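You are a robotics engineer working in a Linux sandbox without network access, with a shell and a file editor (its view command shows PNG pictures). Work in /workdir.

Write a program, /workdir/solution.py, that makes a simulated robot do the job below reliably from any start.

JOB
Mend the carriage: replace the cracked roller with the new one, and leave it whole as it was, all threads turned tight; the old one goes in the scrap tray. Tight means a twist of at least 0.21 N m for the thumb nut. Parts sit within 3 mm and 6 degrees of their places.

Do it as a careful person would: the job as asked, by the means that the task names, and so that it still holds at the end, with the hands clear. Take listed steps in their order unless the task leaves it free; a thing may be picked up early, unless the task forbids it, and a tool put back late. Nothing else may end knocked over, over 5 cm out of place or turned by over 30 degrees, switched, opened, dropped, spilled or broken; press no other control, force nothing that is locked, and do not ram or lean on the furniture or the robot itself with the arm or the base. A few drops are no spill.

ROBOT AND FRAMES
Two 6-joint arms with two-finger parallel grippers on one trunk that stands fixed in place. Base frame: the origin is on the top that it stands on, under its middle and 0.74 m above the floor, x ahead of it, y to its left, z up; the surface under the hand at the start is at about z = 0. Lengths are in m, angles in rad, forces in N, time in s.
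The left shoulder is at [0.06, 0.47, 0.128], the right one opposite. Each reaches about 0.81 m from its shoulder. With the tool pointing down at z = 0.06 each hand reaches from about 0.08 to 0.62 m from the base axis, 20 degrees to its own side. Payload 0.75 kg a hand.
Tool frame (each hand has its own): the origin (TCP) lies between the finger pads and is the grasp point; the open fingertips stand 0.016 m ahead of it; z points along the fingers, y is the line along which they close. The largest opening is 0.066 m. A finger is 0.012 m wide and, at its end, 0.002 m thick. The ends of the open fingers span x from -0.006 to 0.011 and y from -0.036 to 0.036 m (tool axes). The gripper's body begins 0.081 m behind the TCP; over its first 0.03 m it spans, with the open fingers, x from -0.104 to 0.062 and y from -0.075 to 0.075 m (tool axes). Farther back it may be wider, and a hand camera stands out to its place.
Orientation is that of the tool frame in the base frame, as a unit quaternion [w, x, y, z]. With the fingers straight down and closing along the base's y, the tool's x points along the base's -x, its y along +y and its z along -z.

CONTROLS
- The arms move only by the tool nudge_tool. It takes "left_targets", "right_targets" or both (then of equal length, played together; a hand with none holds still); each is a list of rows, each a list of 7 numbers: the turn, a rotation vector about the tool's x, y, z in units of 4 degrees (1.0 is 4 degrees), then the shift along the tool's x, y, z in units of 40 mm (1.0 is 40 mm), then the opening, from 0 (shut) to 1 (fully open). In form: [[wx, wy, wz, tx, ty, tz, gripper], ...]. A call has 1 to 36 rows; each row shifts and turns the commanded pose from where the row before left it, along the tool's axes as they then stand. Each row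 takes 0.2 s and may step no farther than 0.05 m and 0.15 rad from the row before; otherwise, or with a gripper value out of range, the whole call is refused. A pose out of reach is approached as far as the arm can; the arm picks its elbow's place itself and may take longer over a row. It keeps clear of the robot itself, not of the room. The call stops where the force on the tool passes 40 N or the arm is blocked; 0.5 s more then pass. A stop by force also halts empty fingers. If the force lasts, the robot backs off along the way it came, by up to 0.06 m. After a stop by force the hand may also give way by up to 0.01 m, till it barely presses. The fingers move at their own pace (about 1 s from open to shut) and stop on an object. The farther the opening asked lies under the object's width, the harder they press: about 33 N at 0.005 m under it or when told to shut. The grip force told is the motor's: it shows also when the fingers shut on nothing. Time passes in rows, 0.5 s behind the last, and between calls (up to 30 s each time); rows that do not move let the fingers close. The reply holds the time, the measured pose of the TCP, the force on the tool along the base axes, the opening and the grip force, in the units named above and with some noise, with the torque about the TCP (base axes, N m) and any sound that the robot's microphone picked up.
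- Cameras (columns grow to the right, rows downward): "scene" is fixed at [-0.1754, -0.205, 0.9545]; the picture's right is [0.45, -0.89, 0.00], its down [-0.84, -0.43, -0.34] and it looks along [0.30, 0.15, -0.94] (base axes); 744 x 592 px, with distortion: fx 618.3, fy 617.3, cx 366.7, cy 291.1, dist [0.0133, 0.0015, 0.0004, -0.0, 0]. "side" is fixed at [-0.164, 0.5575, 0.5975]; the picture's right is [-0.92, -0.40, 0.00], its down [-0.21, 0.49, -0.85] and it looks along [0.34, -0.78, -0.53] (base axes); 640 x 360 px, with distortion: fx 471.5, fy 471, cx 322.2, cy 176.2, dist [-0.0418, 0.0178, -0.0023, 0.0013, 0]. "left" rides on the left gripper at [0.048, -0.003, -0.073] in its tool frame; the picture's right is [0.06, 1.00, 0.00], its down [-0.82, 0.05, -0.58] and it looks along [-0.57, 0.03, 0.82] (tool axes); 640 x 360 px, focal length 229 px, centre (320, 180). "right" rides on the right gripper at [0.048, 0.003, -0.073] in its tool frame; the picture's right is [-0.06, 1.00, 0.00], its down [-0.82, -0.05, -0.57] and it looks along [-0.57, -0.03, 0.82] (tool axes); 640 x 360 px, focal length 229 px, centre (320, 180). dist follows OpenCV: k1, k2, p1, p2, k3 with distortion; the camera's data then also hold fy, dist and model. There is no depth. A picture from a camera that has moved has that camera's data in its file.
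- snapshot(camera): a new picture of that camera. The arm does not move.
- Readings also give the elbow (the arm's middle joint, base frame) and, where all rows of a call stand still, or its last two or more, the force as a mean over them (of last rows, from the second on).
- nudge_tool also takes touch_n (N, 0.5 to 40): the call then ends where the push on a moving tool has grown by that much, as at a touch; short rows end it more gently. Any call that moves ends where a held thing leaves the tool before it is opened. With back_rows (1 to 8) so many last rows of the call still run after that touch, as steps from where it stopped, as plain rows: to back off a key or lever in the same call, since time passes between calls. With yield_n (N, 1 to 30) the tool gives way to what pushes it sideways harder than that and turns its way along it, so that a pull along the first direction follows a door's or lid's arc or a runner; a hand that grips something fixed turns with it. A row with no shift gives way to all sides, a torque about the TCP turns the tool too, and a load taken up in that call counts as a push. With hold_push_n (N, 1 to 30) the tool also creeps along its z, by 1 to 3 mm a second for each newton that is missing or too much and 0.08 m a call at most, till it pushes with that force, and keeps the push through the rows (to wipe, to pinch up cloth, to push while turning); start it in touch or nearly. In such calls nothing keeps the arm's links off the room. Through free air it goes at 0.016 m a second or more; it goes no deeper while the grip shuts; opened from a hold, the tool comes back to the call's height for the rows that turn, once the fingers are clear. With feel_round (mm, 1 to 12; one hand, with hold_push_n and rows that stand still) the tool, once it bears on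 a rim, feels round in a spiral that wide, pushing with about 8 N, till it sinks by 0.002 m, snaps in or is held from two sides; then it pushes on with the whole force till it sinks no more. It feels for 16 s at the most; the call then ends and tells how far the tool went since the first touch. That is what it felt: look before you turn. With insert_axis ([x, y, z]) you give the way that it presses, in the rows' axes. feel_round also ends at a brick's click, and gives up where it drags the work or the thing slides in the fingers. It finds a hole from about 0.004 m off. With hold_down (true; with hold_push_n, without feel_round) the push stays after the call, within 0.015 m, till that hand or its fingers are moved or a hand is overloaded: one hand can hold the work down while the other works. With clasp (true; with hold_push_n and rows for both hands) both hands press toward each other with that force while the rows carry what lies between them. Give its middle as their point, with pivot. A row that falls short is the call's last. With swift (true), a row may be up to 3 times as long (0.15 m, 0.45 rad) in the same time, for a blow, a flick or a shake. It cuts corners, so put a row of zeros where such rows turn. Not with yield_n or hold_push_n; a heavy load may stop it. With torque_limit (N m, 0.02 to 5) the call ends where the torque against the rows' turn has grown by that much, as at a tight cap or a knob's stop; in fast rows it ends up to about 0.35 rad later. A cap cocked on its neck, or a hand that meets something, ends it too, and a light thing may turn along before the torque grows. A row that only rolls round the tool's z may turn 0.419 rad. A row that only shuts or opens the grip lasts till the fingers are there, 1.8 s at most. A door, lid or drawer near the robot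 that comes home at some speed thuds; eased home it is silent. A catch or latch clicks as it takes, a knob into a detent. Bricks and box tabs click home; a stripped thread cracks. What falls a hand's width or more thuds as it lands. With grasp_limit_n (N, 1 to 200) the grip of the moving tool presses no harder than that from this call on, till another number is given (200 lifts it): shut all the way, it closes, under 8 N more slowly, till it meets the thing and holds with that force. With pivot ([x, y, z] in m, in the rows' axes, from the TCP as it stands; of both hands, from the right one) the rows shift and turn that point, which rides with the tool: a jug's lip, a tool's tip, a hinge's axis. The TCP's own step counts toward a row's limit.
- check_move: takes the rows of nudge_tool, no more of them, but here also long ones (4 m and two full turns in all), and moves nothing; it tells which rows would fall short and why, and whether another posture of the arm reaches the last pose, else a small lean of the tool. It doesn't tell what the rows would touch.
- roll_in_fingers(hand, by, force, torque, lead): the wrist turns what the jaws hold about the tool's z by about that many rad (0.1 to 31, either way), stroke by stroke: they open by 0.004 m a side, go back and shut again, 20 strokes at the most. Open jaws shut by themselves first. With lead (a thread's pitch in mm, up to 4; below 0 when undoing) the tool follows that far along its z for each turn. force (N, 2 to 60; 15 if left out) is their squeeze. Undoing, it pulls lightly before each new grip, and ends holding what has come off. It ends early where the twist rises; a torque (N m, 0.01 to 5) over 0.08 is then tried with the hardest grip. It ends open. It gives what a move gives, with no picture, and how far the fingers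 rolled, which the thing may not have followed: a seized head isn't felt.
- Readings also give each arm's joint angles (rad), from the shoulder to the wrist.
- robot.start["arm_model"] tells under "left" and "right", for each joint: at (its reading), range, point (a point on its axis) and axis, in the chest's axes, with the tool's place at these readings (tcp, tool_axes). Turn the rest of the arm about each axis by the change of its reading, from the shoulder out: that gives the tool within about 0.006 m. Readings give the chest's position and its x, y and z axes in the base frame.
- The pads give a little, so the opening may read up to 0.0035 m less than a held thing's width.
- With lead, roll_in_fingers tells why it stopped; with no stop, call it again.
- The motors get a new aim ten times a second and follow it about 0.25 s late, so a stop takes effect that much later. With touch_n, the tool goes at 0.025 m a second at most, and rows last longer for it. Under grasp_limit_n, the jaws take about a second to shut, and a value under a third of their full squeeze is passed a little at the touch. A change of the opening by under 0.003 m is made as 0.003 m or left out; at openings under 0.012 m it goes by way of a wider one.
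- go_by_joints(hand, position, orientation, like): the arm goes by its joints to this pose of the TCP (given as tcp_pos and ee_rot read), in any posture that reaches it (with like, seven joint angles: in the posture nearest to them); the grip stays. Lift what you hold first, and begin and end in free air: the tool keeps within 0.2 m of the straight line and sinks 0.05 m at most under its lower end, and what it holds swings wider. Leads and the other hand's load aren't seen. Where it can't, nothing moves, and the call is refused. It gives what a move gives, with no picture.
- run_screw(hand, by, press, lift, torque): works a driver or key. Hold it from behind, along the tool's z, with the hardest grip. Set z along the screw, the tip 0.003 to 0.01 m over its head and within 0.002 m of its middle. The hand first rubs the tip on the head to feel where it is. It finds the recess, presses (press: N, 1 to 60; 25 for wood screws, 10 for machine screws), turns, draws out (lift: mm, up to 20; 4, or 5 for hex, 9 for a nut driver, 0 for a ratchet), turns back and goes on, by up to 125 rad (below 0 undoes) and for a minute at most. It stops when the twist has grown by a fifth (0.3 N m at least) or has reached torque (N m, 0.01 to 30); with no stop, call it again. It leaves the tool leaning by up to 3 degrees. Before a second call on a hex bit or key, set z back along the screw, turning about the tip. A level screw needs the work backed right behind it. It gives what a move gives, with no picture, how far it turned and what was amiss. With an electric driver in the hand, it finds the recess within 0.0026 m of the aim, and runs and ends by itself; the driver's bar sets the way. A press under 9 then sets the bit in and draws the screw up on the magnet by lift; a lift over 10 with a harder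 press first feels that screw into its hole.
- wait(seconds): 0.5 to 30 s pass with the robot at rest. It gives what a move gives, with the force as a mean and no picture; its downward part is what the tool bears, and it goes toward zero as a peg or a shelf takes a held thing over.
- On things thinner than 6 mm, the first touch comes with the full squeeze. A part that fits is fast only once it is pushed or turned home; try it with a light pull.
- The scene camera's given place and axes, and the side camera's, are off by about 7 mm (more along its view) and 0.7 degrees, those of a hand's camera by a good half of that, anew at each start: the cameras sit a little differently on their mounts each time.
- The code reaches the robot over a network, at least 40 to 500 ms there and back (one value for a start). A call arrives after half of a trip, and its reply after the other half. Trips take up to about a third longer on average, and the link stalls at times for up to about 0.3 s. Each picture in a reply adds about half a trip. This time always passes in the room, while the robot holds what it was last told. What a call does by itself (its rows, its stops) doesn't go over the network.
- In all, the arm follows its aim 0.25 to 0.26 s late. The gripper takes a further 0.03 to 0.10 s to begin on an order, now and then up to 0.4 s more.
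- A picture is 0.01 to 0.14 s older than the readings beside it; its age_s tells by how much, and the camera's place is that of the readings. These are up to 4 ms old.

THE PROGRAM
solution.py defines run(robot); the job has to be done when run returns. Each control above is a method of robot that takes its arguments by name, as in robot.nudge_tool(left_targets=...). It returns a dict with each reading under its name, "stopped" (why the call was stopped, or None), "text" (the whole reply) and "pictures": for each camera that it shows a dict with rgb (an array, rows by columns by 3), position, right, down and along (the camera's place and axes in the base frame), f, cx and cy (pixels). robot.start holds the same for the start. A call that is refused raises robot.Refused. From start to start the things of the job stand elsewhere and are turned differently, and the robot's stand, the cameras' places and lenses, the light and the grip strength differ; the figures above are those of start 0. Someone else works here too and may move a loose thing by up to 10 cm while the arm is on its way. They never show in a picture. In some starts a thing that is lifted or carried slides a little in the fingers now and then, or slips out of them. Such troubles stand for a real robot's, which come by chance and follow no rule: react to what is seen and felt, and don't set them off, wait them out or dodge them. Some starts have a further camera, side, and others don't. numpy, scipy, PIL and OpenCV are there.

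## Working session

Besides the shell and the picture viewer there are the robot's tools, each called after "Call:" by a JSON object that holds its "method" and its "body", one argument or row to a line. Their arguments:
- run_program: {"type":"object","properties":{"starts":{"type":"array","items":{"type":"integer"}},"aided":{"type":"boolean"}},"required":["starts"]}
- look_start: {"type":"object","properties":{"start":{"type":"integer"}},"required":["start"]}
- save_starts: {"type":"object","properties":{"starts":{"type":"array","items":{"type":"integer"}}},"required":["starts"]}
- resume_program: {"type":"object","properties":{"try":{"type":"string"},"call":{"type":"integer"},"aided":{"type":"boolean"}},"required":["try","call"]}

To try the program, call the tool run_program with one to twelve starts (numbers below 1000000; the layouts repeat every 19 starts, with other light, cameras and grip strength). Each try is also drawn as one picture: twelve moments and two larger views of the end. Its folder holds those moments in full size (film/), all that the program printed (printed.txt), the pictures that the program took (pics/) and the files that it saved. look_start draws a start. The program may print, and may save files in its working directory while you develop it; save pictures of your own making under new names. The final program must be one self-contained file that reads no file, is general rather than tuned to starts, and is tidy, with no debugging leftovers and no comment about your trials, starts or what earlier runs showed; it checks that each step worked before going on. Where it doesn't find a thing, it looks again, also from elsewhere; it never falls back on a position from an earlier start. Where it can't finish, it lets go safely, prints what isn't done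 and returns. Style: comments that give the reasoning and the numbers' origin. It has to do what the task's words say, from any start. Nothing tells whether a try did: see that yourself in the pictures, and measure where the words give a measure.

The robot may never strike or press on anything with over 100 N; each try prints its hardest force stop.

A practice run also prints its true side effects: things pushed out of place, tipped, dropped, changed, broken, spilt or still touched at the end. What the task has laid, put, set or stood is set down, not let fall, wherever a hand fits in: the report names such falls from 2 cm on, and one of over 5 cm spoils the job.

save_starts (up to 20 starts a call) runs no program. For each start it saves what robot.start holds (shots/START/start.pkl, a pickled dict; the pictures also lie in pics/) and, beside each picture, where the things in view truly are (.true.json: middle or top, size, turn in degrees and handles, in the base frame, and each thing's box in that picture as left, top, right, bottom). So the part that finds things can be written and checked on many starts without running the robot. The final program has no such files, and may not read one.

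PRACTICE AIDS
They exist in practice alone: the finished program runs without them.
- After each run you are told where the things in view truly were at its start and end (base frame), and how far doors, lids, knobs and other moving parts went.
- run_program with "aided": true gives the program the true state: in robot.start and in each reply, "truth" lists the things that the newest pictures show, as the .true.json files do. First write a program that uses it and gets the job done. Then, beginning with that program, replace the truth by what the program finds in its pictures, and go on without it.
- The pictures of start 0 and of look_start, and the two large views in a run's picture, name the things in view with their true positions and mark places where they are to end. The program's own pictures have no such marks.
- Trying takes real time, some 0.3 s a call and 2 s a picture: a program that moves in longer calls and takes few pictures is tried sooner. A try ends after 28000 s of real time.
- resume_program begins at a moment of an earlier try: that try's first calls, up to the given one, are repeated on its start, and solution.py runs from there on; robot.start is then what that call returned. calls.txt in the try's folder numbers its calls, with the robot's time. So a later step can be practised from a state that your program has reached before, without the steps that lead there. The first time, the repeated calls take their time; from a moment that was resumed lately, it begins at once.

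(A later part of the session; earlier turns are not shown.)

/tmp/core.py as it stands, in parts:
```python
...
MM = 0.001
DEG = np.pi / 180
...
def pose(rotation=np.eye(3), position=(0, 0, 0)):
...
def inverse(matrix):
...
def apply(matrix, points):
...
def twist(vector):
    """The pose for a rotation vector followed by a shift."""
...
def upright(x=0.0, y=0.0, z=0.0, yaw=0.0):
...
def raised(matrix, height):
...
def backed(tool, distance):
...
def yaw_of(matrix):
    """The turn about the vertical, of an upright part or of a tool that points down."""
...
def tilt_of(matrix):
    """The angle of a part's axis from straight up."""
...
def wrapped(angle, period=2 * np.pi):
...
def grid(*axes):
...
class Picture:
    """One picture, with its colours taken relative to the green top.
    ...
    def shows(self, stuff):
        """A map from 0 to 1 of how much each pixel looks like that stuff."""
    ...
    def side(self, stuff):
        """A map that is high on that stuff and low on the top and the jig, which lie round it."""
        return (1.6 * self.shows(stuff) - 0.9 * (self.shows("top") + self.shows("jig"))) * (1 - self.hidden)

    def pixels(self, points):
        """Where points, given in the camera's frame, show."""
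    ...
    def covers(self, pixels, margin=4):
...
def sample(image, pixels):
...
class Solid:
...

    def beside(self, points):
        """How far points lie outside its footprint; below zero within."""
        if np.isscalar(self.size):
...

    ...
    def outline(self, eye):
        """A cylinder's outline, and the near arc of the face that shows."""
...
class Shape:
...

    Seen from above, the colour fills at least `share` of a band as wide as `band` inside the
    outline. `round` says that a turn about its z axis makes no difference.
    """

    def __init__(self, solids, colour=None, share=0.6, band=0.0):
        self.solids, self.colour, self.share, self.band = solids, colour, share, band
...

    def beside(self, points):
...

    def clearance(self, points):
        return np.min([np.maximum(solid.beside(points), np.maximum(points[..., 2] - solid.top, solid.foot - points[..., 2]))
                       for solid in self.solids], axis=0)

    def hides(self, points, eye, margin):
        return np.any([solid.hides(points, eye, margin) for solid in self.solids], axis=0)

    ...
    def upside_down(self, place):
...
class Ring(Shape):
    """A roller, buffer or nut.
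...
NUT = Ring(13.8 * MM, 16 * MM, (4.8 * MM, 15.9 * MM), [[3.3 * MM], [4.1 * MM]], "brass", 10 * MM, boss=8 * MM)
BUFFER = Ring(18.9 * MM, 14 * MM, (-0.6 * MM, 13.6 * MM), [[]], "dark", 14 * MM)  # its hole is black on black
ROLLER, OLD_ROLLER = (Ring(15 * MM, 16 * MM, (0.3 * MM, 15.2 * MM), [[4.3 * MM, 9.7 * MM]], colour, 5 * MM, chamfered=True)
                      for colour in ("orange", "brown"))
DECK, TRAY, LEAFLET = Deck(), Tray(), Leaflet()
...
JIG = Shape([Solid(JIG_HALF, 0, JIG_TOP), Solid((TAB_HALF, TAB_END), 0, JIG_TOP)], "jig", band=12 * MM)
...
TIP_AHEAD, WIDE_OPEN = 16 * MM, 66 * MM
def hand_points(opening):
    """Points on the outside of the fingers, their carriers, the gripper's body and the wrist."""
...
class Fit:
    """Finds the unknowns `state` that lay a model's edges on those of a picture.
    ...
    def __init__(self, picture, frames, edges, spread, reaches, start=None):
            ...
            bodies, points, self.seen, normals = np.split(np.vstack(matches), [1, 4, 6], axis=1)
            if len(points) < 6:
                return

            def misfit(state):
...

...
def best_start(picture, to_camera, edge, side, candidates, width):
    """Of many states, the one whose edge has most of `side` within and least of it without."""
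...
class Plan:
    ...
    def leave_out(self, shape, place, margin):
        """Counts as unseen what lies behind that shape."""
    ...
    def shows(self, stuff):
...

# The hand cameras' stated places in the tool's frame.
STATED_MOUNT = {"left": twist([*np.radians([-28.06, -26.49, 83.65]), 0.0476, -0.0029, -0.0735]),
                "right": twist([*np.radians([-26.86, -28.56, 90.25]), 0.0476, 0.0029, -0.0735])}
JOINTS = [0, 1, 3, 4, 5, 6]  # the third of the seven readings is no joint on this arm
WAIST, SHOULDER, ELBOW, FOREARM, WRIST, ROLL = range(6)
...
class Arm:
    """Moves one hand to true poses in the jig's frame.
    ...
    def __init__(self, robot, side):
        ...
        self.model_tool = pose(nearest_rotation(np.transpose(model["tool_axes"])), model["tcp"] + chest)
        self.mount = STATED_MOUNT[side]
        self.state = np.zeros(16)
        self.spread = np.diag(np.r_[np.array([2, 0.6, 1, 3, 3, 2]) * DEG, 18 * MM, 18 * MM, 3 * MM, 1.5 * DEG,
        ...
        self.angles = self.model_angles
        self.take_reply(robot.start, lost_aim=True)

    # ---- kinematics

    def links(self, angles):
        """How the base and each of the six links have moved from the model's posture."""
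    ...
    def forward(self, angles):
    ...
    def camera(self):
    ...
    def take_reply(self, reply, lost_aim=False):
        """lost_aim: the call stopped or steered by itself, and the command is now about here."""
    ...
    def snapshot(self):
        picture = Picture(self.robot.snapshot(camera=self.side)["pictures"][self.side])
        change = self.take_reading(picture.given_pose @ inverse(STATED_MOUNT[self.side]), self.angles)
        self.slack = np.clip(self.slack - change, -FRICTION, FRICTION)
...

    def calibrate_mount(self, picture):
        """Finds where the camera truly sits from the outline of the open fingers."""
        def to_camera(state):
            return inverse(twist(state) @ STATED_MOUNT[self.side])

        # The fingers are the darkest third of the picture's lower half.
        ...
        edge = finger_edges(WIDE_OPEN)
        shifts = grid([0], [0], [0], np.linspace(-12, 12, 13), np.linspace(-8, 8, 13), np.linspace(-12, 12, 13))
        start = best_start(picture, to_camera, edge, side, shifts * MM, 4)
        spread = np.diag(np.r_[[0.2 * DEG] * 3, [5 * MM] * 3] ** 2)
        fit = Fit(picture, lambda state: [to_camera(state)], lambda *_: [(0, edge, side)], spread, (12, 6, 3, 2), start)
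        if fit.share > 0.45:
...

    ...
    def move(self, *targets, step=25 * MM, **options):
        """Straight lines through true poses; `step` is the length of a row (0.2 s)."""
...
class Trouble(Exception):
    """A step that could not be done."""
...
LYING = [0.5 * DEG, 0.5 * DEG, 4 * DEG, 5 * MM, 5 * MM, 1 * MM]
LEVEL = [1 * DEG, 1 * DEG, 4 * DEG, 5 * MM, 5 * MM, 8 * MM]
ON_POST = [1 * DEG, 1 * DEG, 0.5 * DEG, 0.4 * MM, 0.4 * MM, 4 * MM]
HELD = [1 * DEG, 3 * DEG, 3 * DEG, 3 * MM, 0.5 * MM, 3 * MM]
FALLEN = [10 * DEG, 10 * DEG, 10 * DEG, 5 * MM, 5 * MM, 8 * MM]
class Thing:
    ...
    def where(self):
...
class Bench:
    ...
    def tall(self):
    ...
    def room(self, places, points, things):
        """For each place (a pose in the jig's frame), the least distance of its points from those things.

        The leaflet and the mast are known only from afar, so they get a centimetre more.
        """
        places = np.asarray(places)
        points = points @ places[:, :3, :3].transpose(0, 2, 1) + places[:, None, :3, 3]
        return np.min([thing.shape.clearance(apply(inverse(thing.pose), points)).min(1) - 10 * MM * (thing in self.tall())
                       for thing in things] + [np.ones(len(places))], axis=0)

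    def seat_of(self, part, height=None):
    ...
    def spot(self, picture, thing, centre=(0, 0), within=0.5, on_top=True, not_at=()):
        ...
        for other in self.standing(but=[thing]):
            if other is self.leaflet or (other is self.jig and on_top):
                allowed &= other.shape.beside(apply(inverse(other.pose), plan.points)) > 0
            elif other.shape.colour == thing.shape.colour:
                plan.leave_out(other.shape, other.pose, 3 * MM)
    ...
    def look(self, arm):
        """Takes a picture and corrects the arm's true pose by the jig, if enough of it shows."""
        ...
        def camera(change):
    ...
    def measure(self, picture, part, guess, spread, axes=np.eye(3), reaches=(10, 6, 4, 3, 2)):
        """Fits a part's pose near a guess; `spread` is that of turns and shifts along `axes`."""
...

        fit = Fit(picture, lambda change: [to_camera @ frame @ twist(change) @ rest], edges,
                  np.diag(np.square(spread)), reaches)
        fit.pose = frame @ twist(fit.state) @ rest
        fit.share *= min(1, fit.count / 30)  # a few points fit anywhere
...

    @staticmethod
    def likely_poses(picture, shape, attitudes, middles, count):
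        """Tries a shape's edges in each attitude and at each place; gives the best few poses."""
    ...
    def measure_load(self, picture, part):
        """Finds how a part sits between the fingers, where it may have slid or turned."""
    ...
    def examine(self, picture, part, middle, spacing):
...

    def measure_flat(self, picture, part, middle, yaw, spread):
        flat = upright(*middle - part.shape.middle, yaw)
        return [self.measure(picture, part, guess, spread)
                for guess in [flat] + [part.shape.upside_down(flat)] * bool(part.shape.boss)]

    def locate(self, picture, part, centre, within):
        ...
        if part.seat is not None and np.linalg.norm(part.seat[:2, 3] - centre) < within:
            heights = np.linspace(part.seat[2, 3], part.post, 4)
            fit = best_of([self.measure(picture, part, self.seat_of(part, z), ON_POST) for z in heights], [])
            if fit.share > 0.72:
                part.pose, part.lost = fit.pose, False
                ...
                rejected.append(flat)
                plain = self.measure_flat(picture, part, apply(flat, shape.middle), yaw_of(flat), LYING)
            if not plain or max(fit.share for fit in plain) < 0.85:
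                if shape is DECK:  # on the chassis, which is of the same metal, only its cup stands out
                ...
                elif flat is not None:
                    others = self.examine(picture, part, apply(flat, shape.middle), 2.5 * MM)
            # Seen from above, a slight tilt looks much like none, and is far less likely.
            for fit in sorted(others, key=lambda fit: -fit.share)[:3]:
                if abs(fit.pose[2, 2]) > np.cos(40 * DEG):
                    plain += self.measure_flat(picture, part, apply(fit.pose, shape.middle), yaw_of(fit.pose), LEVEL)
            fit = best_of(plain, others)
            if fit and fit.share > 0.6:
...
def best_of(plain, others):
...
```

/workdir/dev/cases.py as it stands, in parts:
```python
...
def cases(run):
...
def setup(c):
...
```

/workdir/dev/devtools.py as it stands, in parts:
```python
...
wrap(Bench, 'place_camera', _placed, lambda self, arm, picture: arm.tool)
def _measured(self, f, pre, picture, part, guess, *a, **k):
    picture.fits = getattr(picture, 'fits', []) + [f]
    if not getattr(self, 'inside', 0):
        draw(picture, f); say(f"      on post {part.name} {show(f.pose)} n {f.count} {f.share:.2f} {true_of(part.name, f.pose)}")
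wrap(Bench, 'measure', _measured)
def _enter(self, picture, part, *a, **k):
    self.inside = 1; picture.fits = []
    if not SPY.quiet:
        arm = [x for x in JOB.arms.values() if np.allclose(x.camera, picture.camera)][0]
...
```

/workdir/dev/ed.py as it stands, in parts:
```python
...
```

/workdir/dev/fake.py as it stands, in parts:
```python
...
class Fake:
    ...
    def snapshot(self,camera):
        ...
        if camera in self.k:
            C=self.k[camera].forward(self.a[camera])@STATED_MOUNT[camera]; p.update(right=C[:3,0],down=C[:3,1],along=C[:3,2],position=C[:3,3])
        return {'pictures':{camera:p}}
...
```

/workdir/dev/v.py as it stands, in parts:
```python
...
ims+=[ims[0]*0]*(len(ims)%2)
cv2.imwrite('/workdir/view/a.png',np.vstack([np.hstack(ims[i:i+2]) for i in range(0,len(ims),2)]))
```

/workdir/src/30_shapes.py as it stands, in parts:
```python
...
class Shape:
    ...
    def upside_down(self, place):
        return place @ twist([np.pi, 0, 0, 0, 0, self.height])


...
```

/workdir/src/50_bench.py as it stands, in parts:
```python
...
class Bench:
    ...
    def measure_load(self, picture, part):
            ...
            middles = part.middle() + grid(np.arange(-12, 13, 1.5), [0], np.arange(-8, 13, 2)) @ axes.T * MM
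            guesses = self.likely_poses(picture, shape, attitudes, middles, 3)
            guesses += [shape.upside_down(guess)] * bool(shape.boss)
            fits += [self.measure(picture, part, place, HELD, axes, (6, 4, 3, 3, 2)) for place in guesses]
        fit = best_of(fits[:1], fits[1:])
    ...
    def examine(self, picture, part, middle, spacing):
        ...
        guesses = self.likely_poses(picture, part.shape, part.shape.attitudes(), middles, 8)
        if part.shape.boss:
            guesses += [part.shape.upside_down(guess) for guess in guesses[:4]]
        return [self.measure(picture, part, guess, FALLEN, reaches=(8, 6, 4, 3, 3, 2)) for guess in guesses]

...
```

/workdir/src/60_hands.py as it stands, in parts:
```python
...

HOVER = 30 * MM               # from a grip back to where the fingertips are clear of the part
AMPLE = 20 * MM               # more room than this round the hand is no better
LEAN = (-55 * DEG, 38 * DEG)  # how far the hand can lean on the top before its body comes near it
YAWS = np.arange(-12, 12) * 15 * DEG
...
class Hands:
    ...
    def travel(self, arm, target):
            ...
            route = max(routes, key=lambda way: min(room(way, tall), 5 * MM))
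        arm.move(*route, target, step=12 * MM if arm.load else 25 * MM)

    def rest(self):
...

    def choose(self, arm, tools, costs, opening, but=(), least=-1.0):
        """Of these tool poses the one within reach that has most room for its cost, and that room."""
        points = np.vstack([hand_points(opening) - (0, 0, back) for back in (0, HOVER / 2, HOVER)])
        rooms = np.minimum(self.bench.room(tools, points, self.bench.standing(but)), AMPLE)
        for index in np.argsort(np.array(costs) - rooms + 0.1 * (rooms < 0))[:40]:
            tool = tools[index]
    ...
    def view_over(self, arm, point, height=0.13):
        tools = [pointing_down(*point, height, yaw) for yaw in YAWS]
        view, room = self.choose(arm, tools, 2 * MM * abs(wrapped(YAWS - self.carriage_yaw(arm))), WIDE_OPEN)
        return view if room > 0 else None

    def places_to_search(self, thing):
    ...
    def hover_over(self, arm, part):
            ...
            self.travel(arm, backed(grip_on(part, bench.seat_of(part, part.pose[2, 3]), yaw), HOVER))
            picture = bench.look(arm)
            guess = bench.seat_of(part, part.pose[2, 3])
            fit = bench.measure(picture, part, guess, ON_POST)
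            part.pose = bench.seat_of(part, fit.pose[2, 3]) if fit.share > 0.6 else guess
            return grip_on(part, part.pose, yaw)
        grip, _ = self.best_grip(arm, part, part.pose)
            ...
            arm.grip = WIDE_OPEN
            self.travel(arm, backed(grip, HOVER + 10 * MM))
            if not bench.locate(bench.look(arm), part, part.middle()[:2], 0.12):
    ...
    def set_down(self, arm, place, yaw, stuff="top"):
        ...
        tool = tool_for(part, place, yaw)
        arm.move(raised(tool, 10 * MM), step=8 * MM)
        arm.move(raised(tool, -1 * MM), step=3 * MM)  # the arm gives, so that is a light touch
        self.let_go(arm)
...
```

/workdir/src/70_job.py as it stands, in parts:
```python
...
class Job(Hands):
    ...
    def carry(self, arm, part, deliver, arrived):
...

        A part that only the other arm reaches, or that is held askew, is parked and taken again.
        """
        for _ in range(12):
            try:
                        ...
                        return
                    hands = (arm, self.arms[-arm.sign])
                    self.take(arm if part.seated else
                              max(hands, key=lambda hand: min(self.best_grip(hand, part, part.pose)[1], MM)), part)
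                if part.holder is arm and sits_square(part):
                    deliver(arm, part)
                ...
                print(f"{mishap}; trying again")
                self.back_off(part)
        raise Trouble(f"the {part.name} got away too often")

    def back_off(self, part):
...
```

```bash
cd /workdir; python3 - <<'E'
import sys; sys.path.insert(0,'dev')
from ed import sub
sub('src/20_picture.py',
('''        """A map that is high on that stuff and low on the top and the jig, which lie round it."""
        return (1.6 * self.shows(stuff) - 0.9 * (self.shows("top") + self.shows("jig"))) * (1 - self.hidden)''',
'''        """A map that is high on that stuff and low on what a part may lie on."""
        ground = self.shows("top") + self.shows("jig") + self.shows("tray")
        return (1.6 * self.shows(stuff) - 0.9 * ground) * (1 - self.hidden)'''))
sub('src/30_shapes.py',
('''    outline. `round` says that a turn about its z axis makes no difference.
    """

''','''    outline. `round` says that a turn about its z axis makes no difference, and `squash` is the
    share of its width that it loses between the fingers.
    """

    squash = 0.0

'''),
('''    def clearance(self, points):
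        return np.maximum(abs(self.beside(points) + self.wall) - self.wall, points[..., 2] - self.height)
''','''    def clearance(self, points):
        """It is hollow, but for points down on the top."""
        outside = self.beside(points)
        off_wall = np.where(points[..., 2] > MM, abs(outside + self.wall) - self.wall, outside)
        return np.maximum(off_wall, points[..., 2] - self.height)
'''),
('''    def beside(self, points):
        """It covers all that lies behind it, too."""''','''    def beside(self, points):
        """Seen from the front it covers all that lies behind it, too."""'''),
('''    def clearance(self, points):
        slope = np.arctan2(self.ridge_z, self.ridge_x)
        off_face = abs(points[..., 0] - self.ridge_x) * np.sin(slope) + (points[..., 2] - self.ridge_z) * np.cos(slope)
        return np.max([off_face, abs(points[..., 1]) - self.half_width, points[..., 2] - self.ridge_z], axis=0)
''','''    def off_face(self, points):
        slope = np.arctan2(self.ridge_z, self.ridge_x)
        return (self.ridge_x - points[..., 0]) * np.sin(slope) + (points[..., 2] - self.ridge_z) * np.cos(slope)

    def clearance(self, points):
        back = self.off_face(points * (-1, 1, 1) + (2 * self.ridge_x, 0, 0))
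        return np.max([self.off_face(points), back, abs(points[..., 1]) - self.half_width,
                       points[..., 2] - self.ridge_z], axis=0)

    def hides(self, points, eye, margin):
        before, behind = abs(self.off_face(eye)), np.maximum(-self.off_face(points), 0)
        crossing = eye + (points - eye) * (before / (before + behind + 1e-9))[:, None]
        return (behind > 0) & (abs(crossing[:, 1]) < self.half_width + margin)
'''),
('''BUFFER = Ring(18.9 * MM, 14 * MM, (-0.6 * MM, 13.6 * MM), [[]], "dark", 14 * MM)  # its hole is black on black
''','''BUFFER = Ring(18.9 * MM, 14 * MM, (0, 14 * MM), [[]], "dark", 14 * MM)  # its hole is black on black
BUFFER.squash = 0.035
'''),
('''            if len(points) < 6:
                return
''','''            if len(points) < 6:
                continue
'''))
sub('src/40_arm.py',
('''# The hand cameras' stated places in the tool's frame.
STATED_MOUNT = {"left": twist([*np.radians([-28.06, -26.49, 83.65]), 0.0476, -0.0029, -0.0735]),
                "right": twist([*np.radians([-26.86, -28.56, 90.25]), 0.0476, 0.0029, -0.0735])}
''',''),
('''        self.mount = STATED_MOUNT[side]
''',''),
('''        self.take_reply(robot.start, lost_aim=True)
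''','''        self.take_reply(robot.start, lost_aim=True)
        # The camera's place in the tool's frame, as stated and as it truly is.
        self.stated_mount = inverse(self.forward(self.angles)) @ Picture(robot.start["pictures"][side]).given_pose
        self.mount = self.stated_mount
'''),
('inverse(STATED_MOUNT[self.side]), self.angles)','inverse(self.stated_mount), self.angles)'),
('''            return inverse(twist(state) @ STATED_MOUNT[self.side])
''','''            return inverse(self.stated_mount @ twist(state))
'''),
('''        shifts = grid([0], [0], [0], np.linspace(-12, 12, 13), np.linspace(-8, 8, 13), np.linspace(-12, 12, 13))
        start = best_start(picture, to_camera, edge, side, shifts * MM, 4)
        spread = np.diag(np.r_[[0.2 * DEG] * 3, [5 * MM] * 3] ** 2)
''','''        shifts = grid([0], [0], [0], *[np.linspace(-12, 12, 17)] * 2, np.linspace(-24, 24, 17))
        start = best_start(picture, to_camera, edge, side, shifts * MM, 4)
        spread = np.diag(np.r_[[0.2 * DEG] * 3, 4 * MM, 4 * MM, 8 * MM] ** 2)
'''))
sub('src/50_bench.py',
('''        The leaflet and the mast are known only from afar, so they get a centimetre more.
        """
        places = np.asarray(places)
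        points = points @ places[:, :3, :3].transpose(0, 2, 1) + places[:, None, :3, 3]
        return np.min([thing.shape.clearance(apply(inverse(thing.pose), points)).min(1) - 10 * MM * (thing in self.tall())
                       for thing in things] + [np.ones(len(places))], axis=0)
''','''        The leaflet and the mast are known only from afar, so the last centimetre to them counts little.
        """
        places = np.asarray(places)
        points = points @ places[:, :3, :3].transpose(0, 2, 1) + places[:, None, :3, 3]
        least = np.ones(len(places))
        for thing in things:
            gap = thing.shape.clearance(apply(inverse(thing.pose), points)).min(1)
            least = np.minimum(least, gap - np.clip(0.8 * gap, 0, 10 * MM) * (thing in self.tall()))
        return least
'''),
('''            if other is self.leaflet or (other is self.jig and on_top):
                allowed &= other.shape.beside(apply(inverse(other.pose), plan.points)) > 0
''','''            if other is self.leaflet:  # it has pictures of the parts on it
                plan.leave_out(LEAFLET, other.pose, 15 * MM)
            elif other is self.jig and on_top:
                allowed &= JIG.beside(plan.points) > 0
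'''),
('''        fit = Fit(picture, lambda change: [to_camera @ frame @ twist(change) @ rest], edges,
                  np.diag(np.square(spread)), reaches)
''','''        shown = to_camera @ frame @ np.diag([1, 1 - part.shape.squash * bool(part.holder), 1, 1])
        fit = Fit(picture, lambda change: [shown @ twist(change) @ rest], edges, np.diag(np.square(spread)), reaches)
'''),
('''    @staticmethod
    def likely_poses(''','''    def measure_on_post(self, picture, part):
        """The best fit of a part on its stud or pin, at any height there."""
        heights = np.arange(part.seat[2, 3], part.post + 2 * MM, 3 * MM)
        return best_of([self.measure(picture, part, self.seat_of(part, z), ON_POST, reaches=(4, 3, 3, 2))
                        for z in heights], [])

    @staticmethod
    def likely_poses('''),
('''    def measure_flat(self, picture, part, middle, yaw, spread):
        flat = upright(*middle - part.shape.middle, yaw)
        return [self.measure(picture, part, guess, spread)
                for guess in [flat] + [part.shape.upside_down(flat)] * bool(part.shape.boss)]
''','''    def measure_steady(self, picture, part, place, spread):
        """Fits near a pose, with the part set straight on a face or on its side, either way round."""
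        axis, middle = place[:3, 2], apply(place, part.shape.middle)
        steady = axis * ((0, 0, 1) if abs(axis[2]) > np.cos(45 * DEG) else (1, 1, 0))
        turn = Rotation.align_vectors([steady], [axis])[0].as_matrix()
        guess = pose(turn, middle - turn @ middle) @ place
        return [self.measure(picture, part, guess, spread)
                for guess in [guess] + [part.shape.upside_down(guess)] * bool(part.shape.boss)]
'''),
('''            heights = np.linspace(part.seat[2, 3], part.post, 4)
            fit = best_of([self.measure(picture, part, self.seat_of(part, z), ON_POST) for z in heights], [])
''','''            fit = self.measure_on_post(picture, part)
'''),
('''                plain = self.measure_flat(picture, part, apply(flat, shape.middle), yaw_of(flat), LYING)
''','''                plain = self.measure_steady(picture, part, flat, LYING)
'''),
('''                    others = self.examine(picture, part, apply(flat, shape.middle), 2.5 * MM)
''','''                    others = self.examine(picture, part, apply(flat, shape.middle), 2.5 * MM)
                if not part.lost:
                    others.append(self.measure(picture, part, part.pose, FALLEN))
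'''),
('''                if abs(fit.pose[2, 2]) > np.cos(40 * DEG):
                    plain += self.measure_flat(picture, part, apply(fit.pose, shape.middle), yaw_of(fit.pose), LEVEL)
''','''                plain += self.measure_steady(picture, part, fit.pose, LEVEL)
'''))
sub('src/60_hands.py',
('''        arm.move(*route, target, step=12 * MM if arm.load else 25 * MM)
''','''        # On a long way the arm sags by up to 2 cm, which the separate last move takes out.
        for leg in (route, [target]):
            arm.move(*leg, step=12 * MM if arm.load else 25 * MM)
'''),
('''    def choose(self, arm, tools, costs, opening, but=(), least=-1.0):
        """Of these tool poses the one within reach that has most room for its cost, and that room."""
        points = np.vstack([hand_points(opening) - (0, 0, back) for back in (0, HOVER / 2, HOVER)])
''','''    def choose(self, arm, tools, costs, opening, but=(), least=-6 * MM):
        """Of these tool poses the one within reach that has most room for its cost, and that room.

        Where a part lies right against something, the soft arm may have to brush that by a few millimetres.
        """
        points = np.vstack([hand_points(opening) - (0, 0, back) for back in np.linspace(0, LOOK, 4)])
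'''),
('''np.argsort(np.array(costs) - rooms + 0.1 * (rooms < 0))[:40]''','''np.argsort(np.array(costs) - rooms + (rooms < 0) * (0.1 - 20 * rooms))[:40]'''),
('''HOVER = 30 * MM               # from a grip back to where the fingertips are clear of the part
''','''HOVER = 30 * MM               # from a grip back to where the fingertips are clear of the part
LOOK = 40 * MM                # and to where the camera sees a loose part well
'''),
('''        view, room = self.choose(arm, tools, 2 * MM * abs(wrapped(YAWS - self.carriage_yaw(arm))), WIDE_OPEN)
        return view if room > 0 else None
''','''        return self.choose(arm, tools, 2 * MM * abs(wrapped(YAWS - self.carriage_yaw(arm))), WIDE_OPEN, least=3 * MM)[0]
'''),
('''            picture = bench.look(arm)
            guess = bench.seat_of(part, part.pose[2, 3])
            fit = bench.measure(picture, part, guess, ON_POST)
            part.pose = bench.seat_of(part, fit.pose[2, 3]) if fit.share > 0.6 else guess
''','''            fit = bench.measure_on_post(bench.look(arm), part)
            part.pose = bench.seat_of(part, (fit.pose if fit.share > 0.6 else part.pose)[2, 3])
'''),
('backed(grip, HOVER + 10 * MM))','backed(grip, LOOK))'),
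('''        arm.move(raised(tool, 10 * MM), step=8 * MM)
''','''        tool = raised(tool, max(0, place[2, 3] + 1.5 * MM - apply(tool, hand_points(arm.opening))[:, 2].min()))
        arm.move(raised(tool, 10 * MM), step=8 * MM)
'''))
sub('src/70_job.py',
('''        A part that only the other arm reaches, or that is held askew, is parked and taken again.
        """
        for _ in range(12):''','''        A part that only the other arm reaches, that is held askew or that would not go where it
        should is parked, looked at and taken again.
        """
        fresh = False
        for _ in range(12):'''),
('''                    hands = (arm, self.arms[-arm.sign])
''','''                    hands, fresh = (arm, self.arms[-arm.sign]), True
'''),
('''                if part.holder is arm and sits_square(part):''','''                if part.holder is arm and sits_square(part) and fresh:'''),
('''                self.back_off(part)
        raise Trouble(f"the {part.name} got away too often")''','''                self.back_off(part)
                fresh = False
        raise Trouble(f"the {part.name} got away too often")'''))
sub('dev/devtools.py',('inverse(STATED_MOUNT[self.side])','inverse(self.stated_mount)'),
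('''def _measured(self, f, pre, picture, part, guess, *a, **k):
    picture.fits = getattr(picture, 'fits', []) + [f]
    if not getattr(self, 'inside', 0):
        draw(picture, f); say(f"      on post {part.name} {show(f.pose)} n {f.count} {f.share:.2f} {true_of(part.name, f.pose)}")
wrap(Bench, 'measure', _measured)
''','''def _measured(self, f, pre, picture, part, guess, *a, **k):
    picture.fits = getattr(picture, 'fits', []) + [f]
def _post(self, f, pre, picture, part):
    if not getattr(self, 'inside', 0):
        _enter(self, picture, part, 'post'); self.inside = 0
        draw(picture, f); say(f"      on post {part.name} {show(f.pose)} n {f.count} {f.share:.2f} {true_of(part.name, f.pose)}")
wrap(Bench, 'measure', _measured); wrap(Bench, 'measure_on_post', _post)
'''))
sub('dev/fake.py',('STATED_MOUNT[camera]','self.k[camera].stated_mount'))
E
cat > /tmp/mt.py <<'E'
import sys; sys.path.insert(0,'/workdir/dev')
from cases import *
import core,time
class R: pass
F=core.Fit
class G(F):
    def __init__(s,*a,**k): super().__init__(*a,**k); G.last=s
core.Fit=G
for n in [i for i in range(19) if i!=12]:
    r=R(); r.start=pickle.load(open(f'/workdir/shots/{n}/start.pkl','rb')); out=[]; t=time.time()
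    for side in ('left','right'):
        a=Arm(r,side); ok=a.calibrate_mount(Picture(r.start['pictures'][side])); out+=[round(G.last.share,2),G.last.state[3:]*1000,a.mount[:3,3]*1000]
    print(n,*out,round(time.time()-t,1))
E
python3 /tmp/mt.py
```

```text
0 0.92 [-0.2  2.2 -2.4] [ 47.7  -3.  -76.7] 0.9 [-1.9  3.6 -5.4] [ 47.9   1.1 -80.2] 0.4
1 0.96 [ 0.8 -0.3  5. ] [ 45.6  -1.9 -69.3] 0.94 [ 0.6 -0.4 -6.1] [ 51.1   3.4 -78.7] 0.4
2 0.95 [2.2 1.5 2.2] [ 44.9  -0.1 -72.5] 0.91 [-5.1  1.9 -4.5] [ 49.2  -2.2 -78.3] 0.4
3 0.91 [ 0.9  0.5 -3. ] [ 48.8  -2.2 -76.2] 0.95 [ 2.2 -0.3  1. ] [ 47.6   4.9 -72.7] 0.4
4 0.91 [-1.3 -0.7 -0.2] [ 48.2  -3.9 -72.9] 0.99 [ 1.1 -1.7  4.8] [ 46.3   3.4 -68.4] 0.4
5 0.87 [ 1.4 -2.5 -4.4] [ 52.6  -1.7 -75.5] 0.95 [-0.7  4.3  1.4] [ 43.3   2.2 -74.8] 0.4
6 0.94 [ 0.5  1.  -2.2] [ 48.   -2.7 -75.8] 0.97 [ 1.1 -0.9  2.5] [ 47.2   4.  -71.1] 0.4
7 0.91 [0.9 2.3 0.6] [ 45.1  -1.5 -74.5] 0.92 [  0.6   0.7 -12.8] [ 53.    3.7 -82.2] 0.4
8 0.91 [-1.9 -1.  -5.5] [ 51.9  -4.6 -77.5] 0.97 [ 1.6 -2.   2.6] [ 47.8   4.3 -70.4] 0.4
9 0.91 [ 3.   0.5 -2.1] [ 48.5  -0.4 -75.5] 0.99 [-3.  -1.6  5.6] [ 46.3   0.2 -68.4] 0.3
10 0.92 [ 3.4 -0.4 -6.3] [ 51.2  -0.  -78.4] 0.97 [-3.4 -1.5  4.6] [ 47.   -0.5 -69.2] 0.3
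11 0.97 [ 1.4 -1.7  5.7] [ 46.2  -1.7 -68.2] 0.96 [-0.3 -0.   3.2] [ 45.9   3.2 -71. ] 0.3
13 0.88 [ -3.7  -0.1 -16.8] [ 53.5  -7.  -81.6] 0.97 [-3.2  3.7  3.8] [ 42.5  -0.7 -72.7] 0.3
14 0.99 [-1.7  3.7  4.1] [ 41.7  -3.9 -72.4] 0.9 [-2.3  4.4 -3.3] [ 46.7   0.3 -78.8] 0.4
15 0.97 [-1.2  1.5  1.3] [ 45.6  -4.4 -73.3] 0.93 [-2.9  3.5 11.2] [ 38.6  -0.4 -66.6] 0.4
16 0.88 [ -1.3  -3.3 -12.2] [ 56.1  -4.  -79.9] 0.98 [-2.2  2.2  4.6] [ 43.6  -0.  -71.3] 0.4
17 0.97 [ 1.4  3.1 10.7] [ 39.6  -1.3 -66.6] 0.92 [-3.1  0.3 -2.3] [ 48.6   0.4 -76.1] 0.4
18 0.96 [-0.5 -2.2 10.9] [ 42.7  -3.5 -63.4] 0.99 [4.2 1.2 8.5] [ 42.3   6.9 -67.2] 0.4
```

```bash
cd /workdir; cat > dev/evalc.py <<'E'
"""Re-runs locate / measure_load on stored cases and prints those that differ from the truth."""
import sys; sys.path.insert(0,'/workdir/dev')
from cases import *
import time
for kind in sys.argv[1:]:
    K=pickle.load(open(f'/tmp/{kind}cases.pkl','rb')); bad=0; errs=[]; t0=time.time()
    for c in K:
        b,part,p=setup(c); p0,t=c['true']
        if c['held']: b.measure_load(p,part); ok=True
        elif c['args']==('post',): continue
        else: ok=b.locate(p,part,*c['args'])
        mid=p0+part.shape.middle; vis=p.covers(p.pixels(apply(inverse(p.camera),mid)),10) and sample(p.hidden,p.pixels(apply(inverse(p.camera),mid[None])))[0]<0.5
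        if not ok:
            if vis: print(kind,c['run'][9:],c['n'],'NOT FOUND',t['tilt'],mid*1000); bad+=1
            continue
        e=(part.middle()-mid)*1000; tl=np.degrees(tilt_of(part.where())); tt=t['tilt']
        if not part.shape.boss: tl,tt=min(tl,180-tl),min(tt,180-tt)
        if c['held']: errs.append(np.r_[e,abs(tl-tt)])
        if abs(tl-tt)>6 or np.linalg.norm(e)>(3 if c['held'] else 6):
            print(kind,c['run'][9:],c['n'],'held' if c['held'] else 'loose',f'tilt {tl:.0f}/{tt}',e,f'd {np.linalg.norm(p.camera[:3,3]-mid)*1000:.0f}',mid*1000,'' if vis else 'unseen'); bad+=1
    errs=np.array(errs); print(kind,'bad',bad,'of',len(K),'held err med',np.median(errs,0),'p90',np.percentile(abs(errs),90,axis=0),f'{time.time()-t0:.0f}s')
E
python3 dev/evalc.py nut buffer > /tmp/e1.txt & python3 dev/evalc.py deck roller > /tmp/e2.txt; wait; cat /tmp/e1.txt /tmp/e2.txt
```

```text
Traceback (most recent call last):
  File "/workdir/dev/evalc.py", line 3, in <module>
    from cases import *
  File "/workdir/dev/cases.py", line 6, in <module>
    np.set_printoptions(suppress=True, precision=1, linewidth=200)
    ^^
NameError: name 'np' is not defined
Traceback (most recent call last):
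  File "/workdir/dev/evalc.py", line 10, in <module>
    elif c['args']==('post',): continue
         ^^^^^^^^^^^^^^^^^^^^
ValueError: The truth value of an array with more than one element is ambiguous. Use a.any() or a.all()
```

```bash
cd /workdir; sed -i "s/elif c\['args'\]==('post',)/elif len(c['args'])==1/" dev/evalc.py; sed -i "s#^subprocess.run.*#subprocess.run('cat /workdir/src/[1-5]*.py > /tmp/core.\$\$; mv /tmp/core.\$\$ /tmp/core.py', shell=True)#" dev/cases.py; python3 dev/evalc.py nut buffer > /tmp/e1.txt & sleep 2; python3 dev/evalc.py deck roller > /tmp/e2.txt; wait; cat /tmp/e1.txt /tmp/e2.txt
```

```text
nut 1 85 loose tilt 71/180 [0.6 3.  6.1] d 211 [ -44. -200.    8.] unseen
nut 14 84 loose tilt 72/90 [-4.8  3.8 -3.9] d 219 [ -67. -153.   18.] 
nut 14 99 loose tilt 97/90 [ 1.  -1.8 -3.4] d 136 [ -67. -153.   18.] 
nut 14 125 loose tilt 83/90 [-0.5  1.8 -3.9] d 196 [ -58. -152.   18.] 
nut 14 143 loose tilt 90/90 [ 2.9 -3.4 -4.2] d 138 [ -54. -159.   18.] 
nut 3 162 loose tilt 180/180 [-6.8  0.3  0.1] d 136 [-115.  150.    8.] 
nut 3 477 held tilt 11/156 [-2.1 -0.4 -6.1] d 96 [ 7. 72. 84.] 
nut 3 479 held tilt 1/160 [ 0.7 -1.4 -5.5] d 96 [ 1. 72. 89.] 
nut 3 485 held tilt 0/159 [-0.3 -2.5 -5.1] d 96 [ 1. 74. 82.] 
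nut 3 495 held tilt 1/160 [ 0.6 -1.4 -5.9] d 96 [-1. 73. 74.] 
nut 3 497 held tilt 3/161 [-0.1 -1.4 -6.1] d 96 [ 0. 73. 82.] 
nut 3 501 held tilt 4/161 [ 0.4 -2.1 -5.6] d 96 [ 1. 72. 81.] 
nut 3 506 held tilt 0/158 [ 0.4 -1.9 -5.4] d 96 [ 0. 71. 75.] 
nut 3 510 loose tilt 90/180 [-5.5 -1.4 -4.3] d 132 [ 0. 71. 65.] 
nut 9 170 loose tilt 173/180 [-0.8  0.3  1.6] d 200 [-135.  109.    8.] 
nut 9 427 loose tilt 64/0 [-0.5  2.3 11.6] d 199 [  81. -243.    8.] unseen
nut 9 466 loose tilt 109/180 [-1.6 -3.2  7.6] d 156 [138. -52.   8.] unseen
nut 9 472 loose tilt 0/180 [0.8 0.1 0. ] d 192 [138. -52.   8.] 
nut 9 503 held tilt 1/179 [-0.4 -0.4 -5. ] d 92 [  4. -69.  91.] 
nut 9 514 held tilt 1/180 [ 0.2 -0.5 -5.3] d 91 [  1. -68.  81.] 
nut 9 751 held tilt 0/180 [-0.6 -1.  -4.7] d 91 [  2. -68.  77.] 
nut 9 757 loose tilt 46/90 [-0.2 -8.9 -1.9] d 256 [-151.  -30.   14.] 
nut 9 768 loose tilt 120/0 [-120.7 -222.6    7.8] d 229 [-20. 181.   8.] unseen
nut bad 23 of 162 held err med [-0.3 -0.1 -0.1  0.5] p90 [  0.9   1.1   4.8 147.5] 62s
buffer 1 397 loose tilt 80/0 [67.8 76.4 12.8] d 217 [ -74. -173.    7.] unseen
buffer 1 399 loose tilt 86/0 [ 31.8 169.3  12.3] d 184 [ -74. -173.    7.] unseen
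buffer 1 401 loose tilt 37/0 [ -7.3 -95.3 -33.2] d 176 [ 0. 70. 50.] unseen
buffer 1 403 loose tilt 67/0 [-45.6 -51.7 -12.5] d 162 [ 0. 70. 50.] unseen
buffer 1 405 NOT FOUND 1 [ 0. 70. 50.]
buffer 1 410 loose tilt 0/0 [ -74.  -243.9  -43. ] d 155 [ 0. 71. 50.] 
buffer 11 94 loose tilt 0/9 [ 0.7  0.1 -3. ] d 196 [  17. -129.   10.] 
buffer 11 96 loose tilt 30/9 [ 0.6 -1.5  5.3] d 128 [  17. -129.   10.] 
buffer 11 103 held tilt 2/9 [-0.4 -1.6  0.4] d 94 [  21. -225.   42.] 
buffer 2 96 held tilt 1/11 [-0.6 -1.6  0.4] d 103 [  10. -245.   45.] 
buffer 2 300 held tilt 1/7 [-0.4  0.2 -0.5] d 95 [ 1. 71. 76.] 
buffer 3 307 held tilt 2/12 [-0.1  0.5 -0.6] d 100 [-17. 179.  42.] 
buffer 3 320 held tilt 1/7 [-0.5  0.7 -0.5] d 100 [ 2. 72. 80.] 
buffer 3 349 held tilt 9/2 [-0.9 -0.4 -0.9] d 98 [  0. -71.  76.] 
buffer 3 353 held tilt 2/12 [-0.4  0.4 -0.5] d 98 [ -1. -69.  68.] 
buffer 9 414 held tilt 2/8 [ 0.1 -0.7  0.3] d 93 [  0. -68.  75.] 
buffer 9 417 held tilt 2/10 [-0.6 -0.5 -0.2] d 92 [  1. -68.  69.] 
buffer bad 17 of 192 held err med [-0.3  0.1 -0.1  0.6] p90 [0.6 1.1 0.8 4.9] 18s
deck 1 290 NOT FOUND 16 [47. 85. 32.]
deck 1 294 loose tilt 19/16 [-0.9  1.6 12.9] d 169 [47. 85. 32.] 
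deck 1 296 NOT FOUND 16 [47. 85. 32.]
deck 9 241 loose tilt 1/7 [ 0.1  0.1 -2.1] d 209 [-72.  95.  11.] 
deck bad 4 of 147 held err med [-0.2  0.1 -0.6  0.3] p90 [0.7 0.8 1.3 0.5] 100s
roller 17 255 held tilt 86/90 [-0.5 -0.   3.6] d 102 [ -50. -196.   31.] 
roller 6 251 loose tilt 65/46 [-4.  -1.6  0.7] d 130 [-98. -61.  16.] 
roller 6 260 held tilt 66/43 [-3.4 -1.9 -0.3] d 91 [-99. -59.  32.] 
roller bad 3 of 128 held err med [-0.5  0.  -0.4  0.8] p90 [0.9 1.  1.  1.6] 14s
```

```bash
cd /workdir; cat > /tmp/n7.py <<'E'
import sys; sys.path.insert(0,'/workdir/dev')
from cases import *
K={(c['run'],c['n']):c for c in pickle.load(open('/tmp/nutcases.pkl','rb'))}
S=[s for s in pickle.load(open('/tmp/nutposes.pkl','rb')) if not 80<s[2]<100]
out={}
for run,n,tl,held,T,share in S:
    c=K[run,n]; b,part,p=setup(c)
    W=T@twist([np.pi,0,0,0,0,0.0207]) if held else NUT.upside_down(T)
    sp,ax,re=(HELD,c['tool'][:3,:3],(6,4,3,3,2)) if held else (LYING,np.eye(3),(10,6,4,3,2))
    f,g=(b.measure(p,part,X,sp,ax,re) for X in (T,W))
    out.setdefault((held,tl>90),[]).append(f'{f.share:.2f}/{g.share:.2f}')
for k,v in out.items(): print('held' if k[0] else 'loose','down' if k[1] else 'up',*v)
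E
python3 /tmp/n7.py
```

```text
loose down 0.93/0.51 0.91/0.47 0.89/0.60 0.90/0.64 0.69/0.44 0.68/0.42 0.87/0.66 0.91/0.52 1.00/0.72 0.91/0.40 0.95/0.51 0.93/0.69 0.63/0.41 0.80/0.59 0.80/0.37 0.80/0.57 0.68/0.44 0.35/0.41 0.78/0.53
held down 0.74/0.50 0.86/0.61 0.86/0.71 0.83/0.65 0.89/0.68 0.86/0.70 0.92/0.68 0.80/0.48 0.87/0.58 0.90/0.62 0.67/0.29 0.68/0.58 0.80/0.60 0.71/0.51 0.85/0.38 0.81/0.44 0.82/0.58 0.89/0.63 0.84/0.61 0.78/0.63 0.77/0.47 0.82/0.61
held up 0.95/0.66 0.79/0.52 0.76/0.58 0.90/0.55 0.91/0.57 0.95/0.59 0.97/0.66 0.85/0.55 0.95/0.62 0.95/0.60 0.97/0.56 0.96/0.64 0.85/0.60 0.86/0.60 0.96/0.58 0.92/0.62 0.93/0.67 0.92/0.63 0.99/0.62 0.97/0.63 0.93/0.65 0.91/0.57 0.93/0.58 0.91/0.56 0.91/0.60 0.96/0.59 0.95/0.59 0.89/0.62 0.93/0.54 0.89/0.57 0.84/0.55 0.88/0.58 0.99/0.65 0.99/0.66 0.99/0.62 0.96/0.59 0.89/0.58 0.95/0.59 0.99/0.66 0.95/0.70 0.93/0.69 1.00/0.77 0.97/0.59 0.97/0.60 1.00/0.68 0.99/0.67 0.96/0.62 0.96/0.65 0.89/0.53 0.96/0.55
loose up 0.96/0.66 0.95/0.61 0.93/0.64
```

```bash
cd /workdir; python3 - <<'E'
import sys; sys.path.insert(0,'dev')
from ed import sub
sub('src/30_shapes.py',
('''        return place @ twist([np.pi, 0, 0, 0, 0, self.height])
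''','''        """Turned over so that its main body stays where it is."""
        return place @ twist([np.pi, 0, 0, 0, 0, self.solids[0].foot + self.solids[0].top])

    def either_way(self, place):
        return [place] + [self.upside_down(place)] * bool(self.boss)
'''))
sub('src/50_bench.py',
('''            guesses = self.likely_poses(picture, shape, attitudes, middles, 3)
            guesses += [shape.upside_down(guess)] * bool(shape.boss)
''','''            guesses = self.likely_poses(picture, shape, attitudes, middles, 3)
            guesses += [shape.upside_down(place) for place in (guess, guesses[0]) if shape.boss]
'''),
('''        if part.shape.boss:
            guesses += [part.shape.upside_down(guess) for guess in guesses[:4]]
''','''        guesses += [part.shape.upside_down(guess) for guess in guesses[:4] if part.shape.boss]
'''),
('''    def measure_steady(self, picture, part, place, spread):
        """Fits near a pose, with the part set straight on a face or on its side, either way round."""''',
'''    def measure_steady(self, picture, part, place):
        """Fits near a pose, with the part set straight on a face or on its side."""'''),
('''        guess = pose(turn, middle - turn @ middle) @ place
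        return [self.measure(picture, part, guess, spread)
                for guess in [guess] + [part.shape.upside_down(guess)] * bool(part.shape.boss)]
''','''        return [self.measure(picture, part, guess, LEVEL)
                for guess in part.shape.either_way(pose(turn, middle - turn @ middle) @ place)]
'''),
('''                plain = self.measure_steady(picture, part, flat, LYING)
''','''                plain = [self.measure(picture, part, raised(guess, -shape.lowest(guess)), LYING)
                         for guess in shape.either_way(flat)]
'''),
('self.measure_steady(picture, part, fit.pose, LEVEL)','self.measure_steady(picture, part, fit.pose)'))
E
cat > dev/showc.py <<'E'
"""showc.py kind run:n ... -> view/a.png with the found pose drawn."""
import sys; sys.path.insert(0,'/workdir/dev')
from cases import *
ims=[]
for a in sys.argv[1:]:
    if ':' not in a: K={(c['run'][9:],c['n']):c for c in pickle.load(open(f'/tmp/{a}cases.pkl','rb'))}; continue
    r,n=a.split(':'); c=K[r,int(n)]; b,part,p=setup(c); shares=[]
    M=b.measure
    def m(*a,**k): f=M(*a,**k); shares.append(f.share); return f
    b.measure=m
    ok=b.measure_load(p,part) if c['held'] else b.locate(p,part,*c['args'])
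    im=canvas(p); dots(im,model_px(b,p,part,part.where()),(0,0,255)); im=cv2.resize(im,(800,450),interpolation=cv2.INTER_AREA)
    cv2.putText(im,f'{a} {ok} {max(shares,default=0):.2f}',(5,20),0,0.6,(0,255,255),2); ims.append(im); print(a,np.round(np.array(shares)*100).astype(int))
ims+=[ims[0]*0]*(len(ims)%2)
cv2.imwrite('/workdir/view/a.png',np.vstack([np.hstack(ims[i:i+2]) for i in range(0,len(ims),2)]))
E
python3 dev/showc.py buffer 1:397 1:399 1:401 1:403 deck 1:290 1:294
```

```text
1:397 [10 12 30 33 26 17 17 15 13 71 31 63 51 77 82 23 79 29 44 48 25]
1:399 [ 9 16 20 16 14 18 14 16  9 44 28 81 30 37 78 79 18 22 58 56 62]
1:401 [ 8  3  8  6  8  4  3  5 14 39 46 39 41 14 18 40 20 37 28 21  7 16 24 17 27 25 20 66 22 39 37 13 31  8]
1:403 [10  7  9 17  3 12  7  6 15 73 24 91 74 24 11 18 18 37 37 22 33]
1:290 [32 29 26 28 25 26 34 29 31 32 35 46 35 39 44 43 48 37 28 35 36 24 28]
1:294 [37 32 33 24 33 29 39 38 28 19 40 58 67 65 48 59 63 56 65 27 56 54 56]
```

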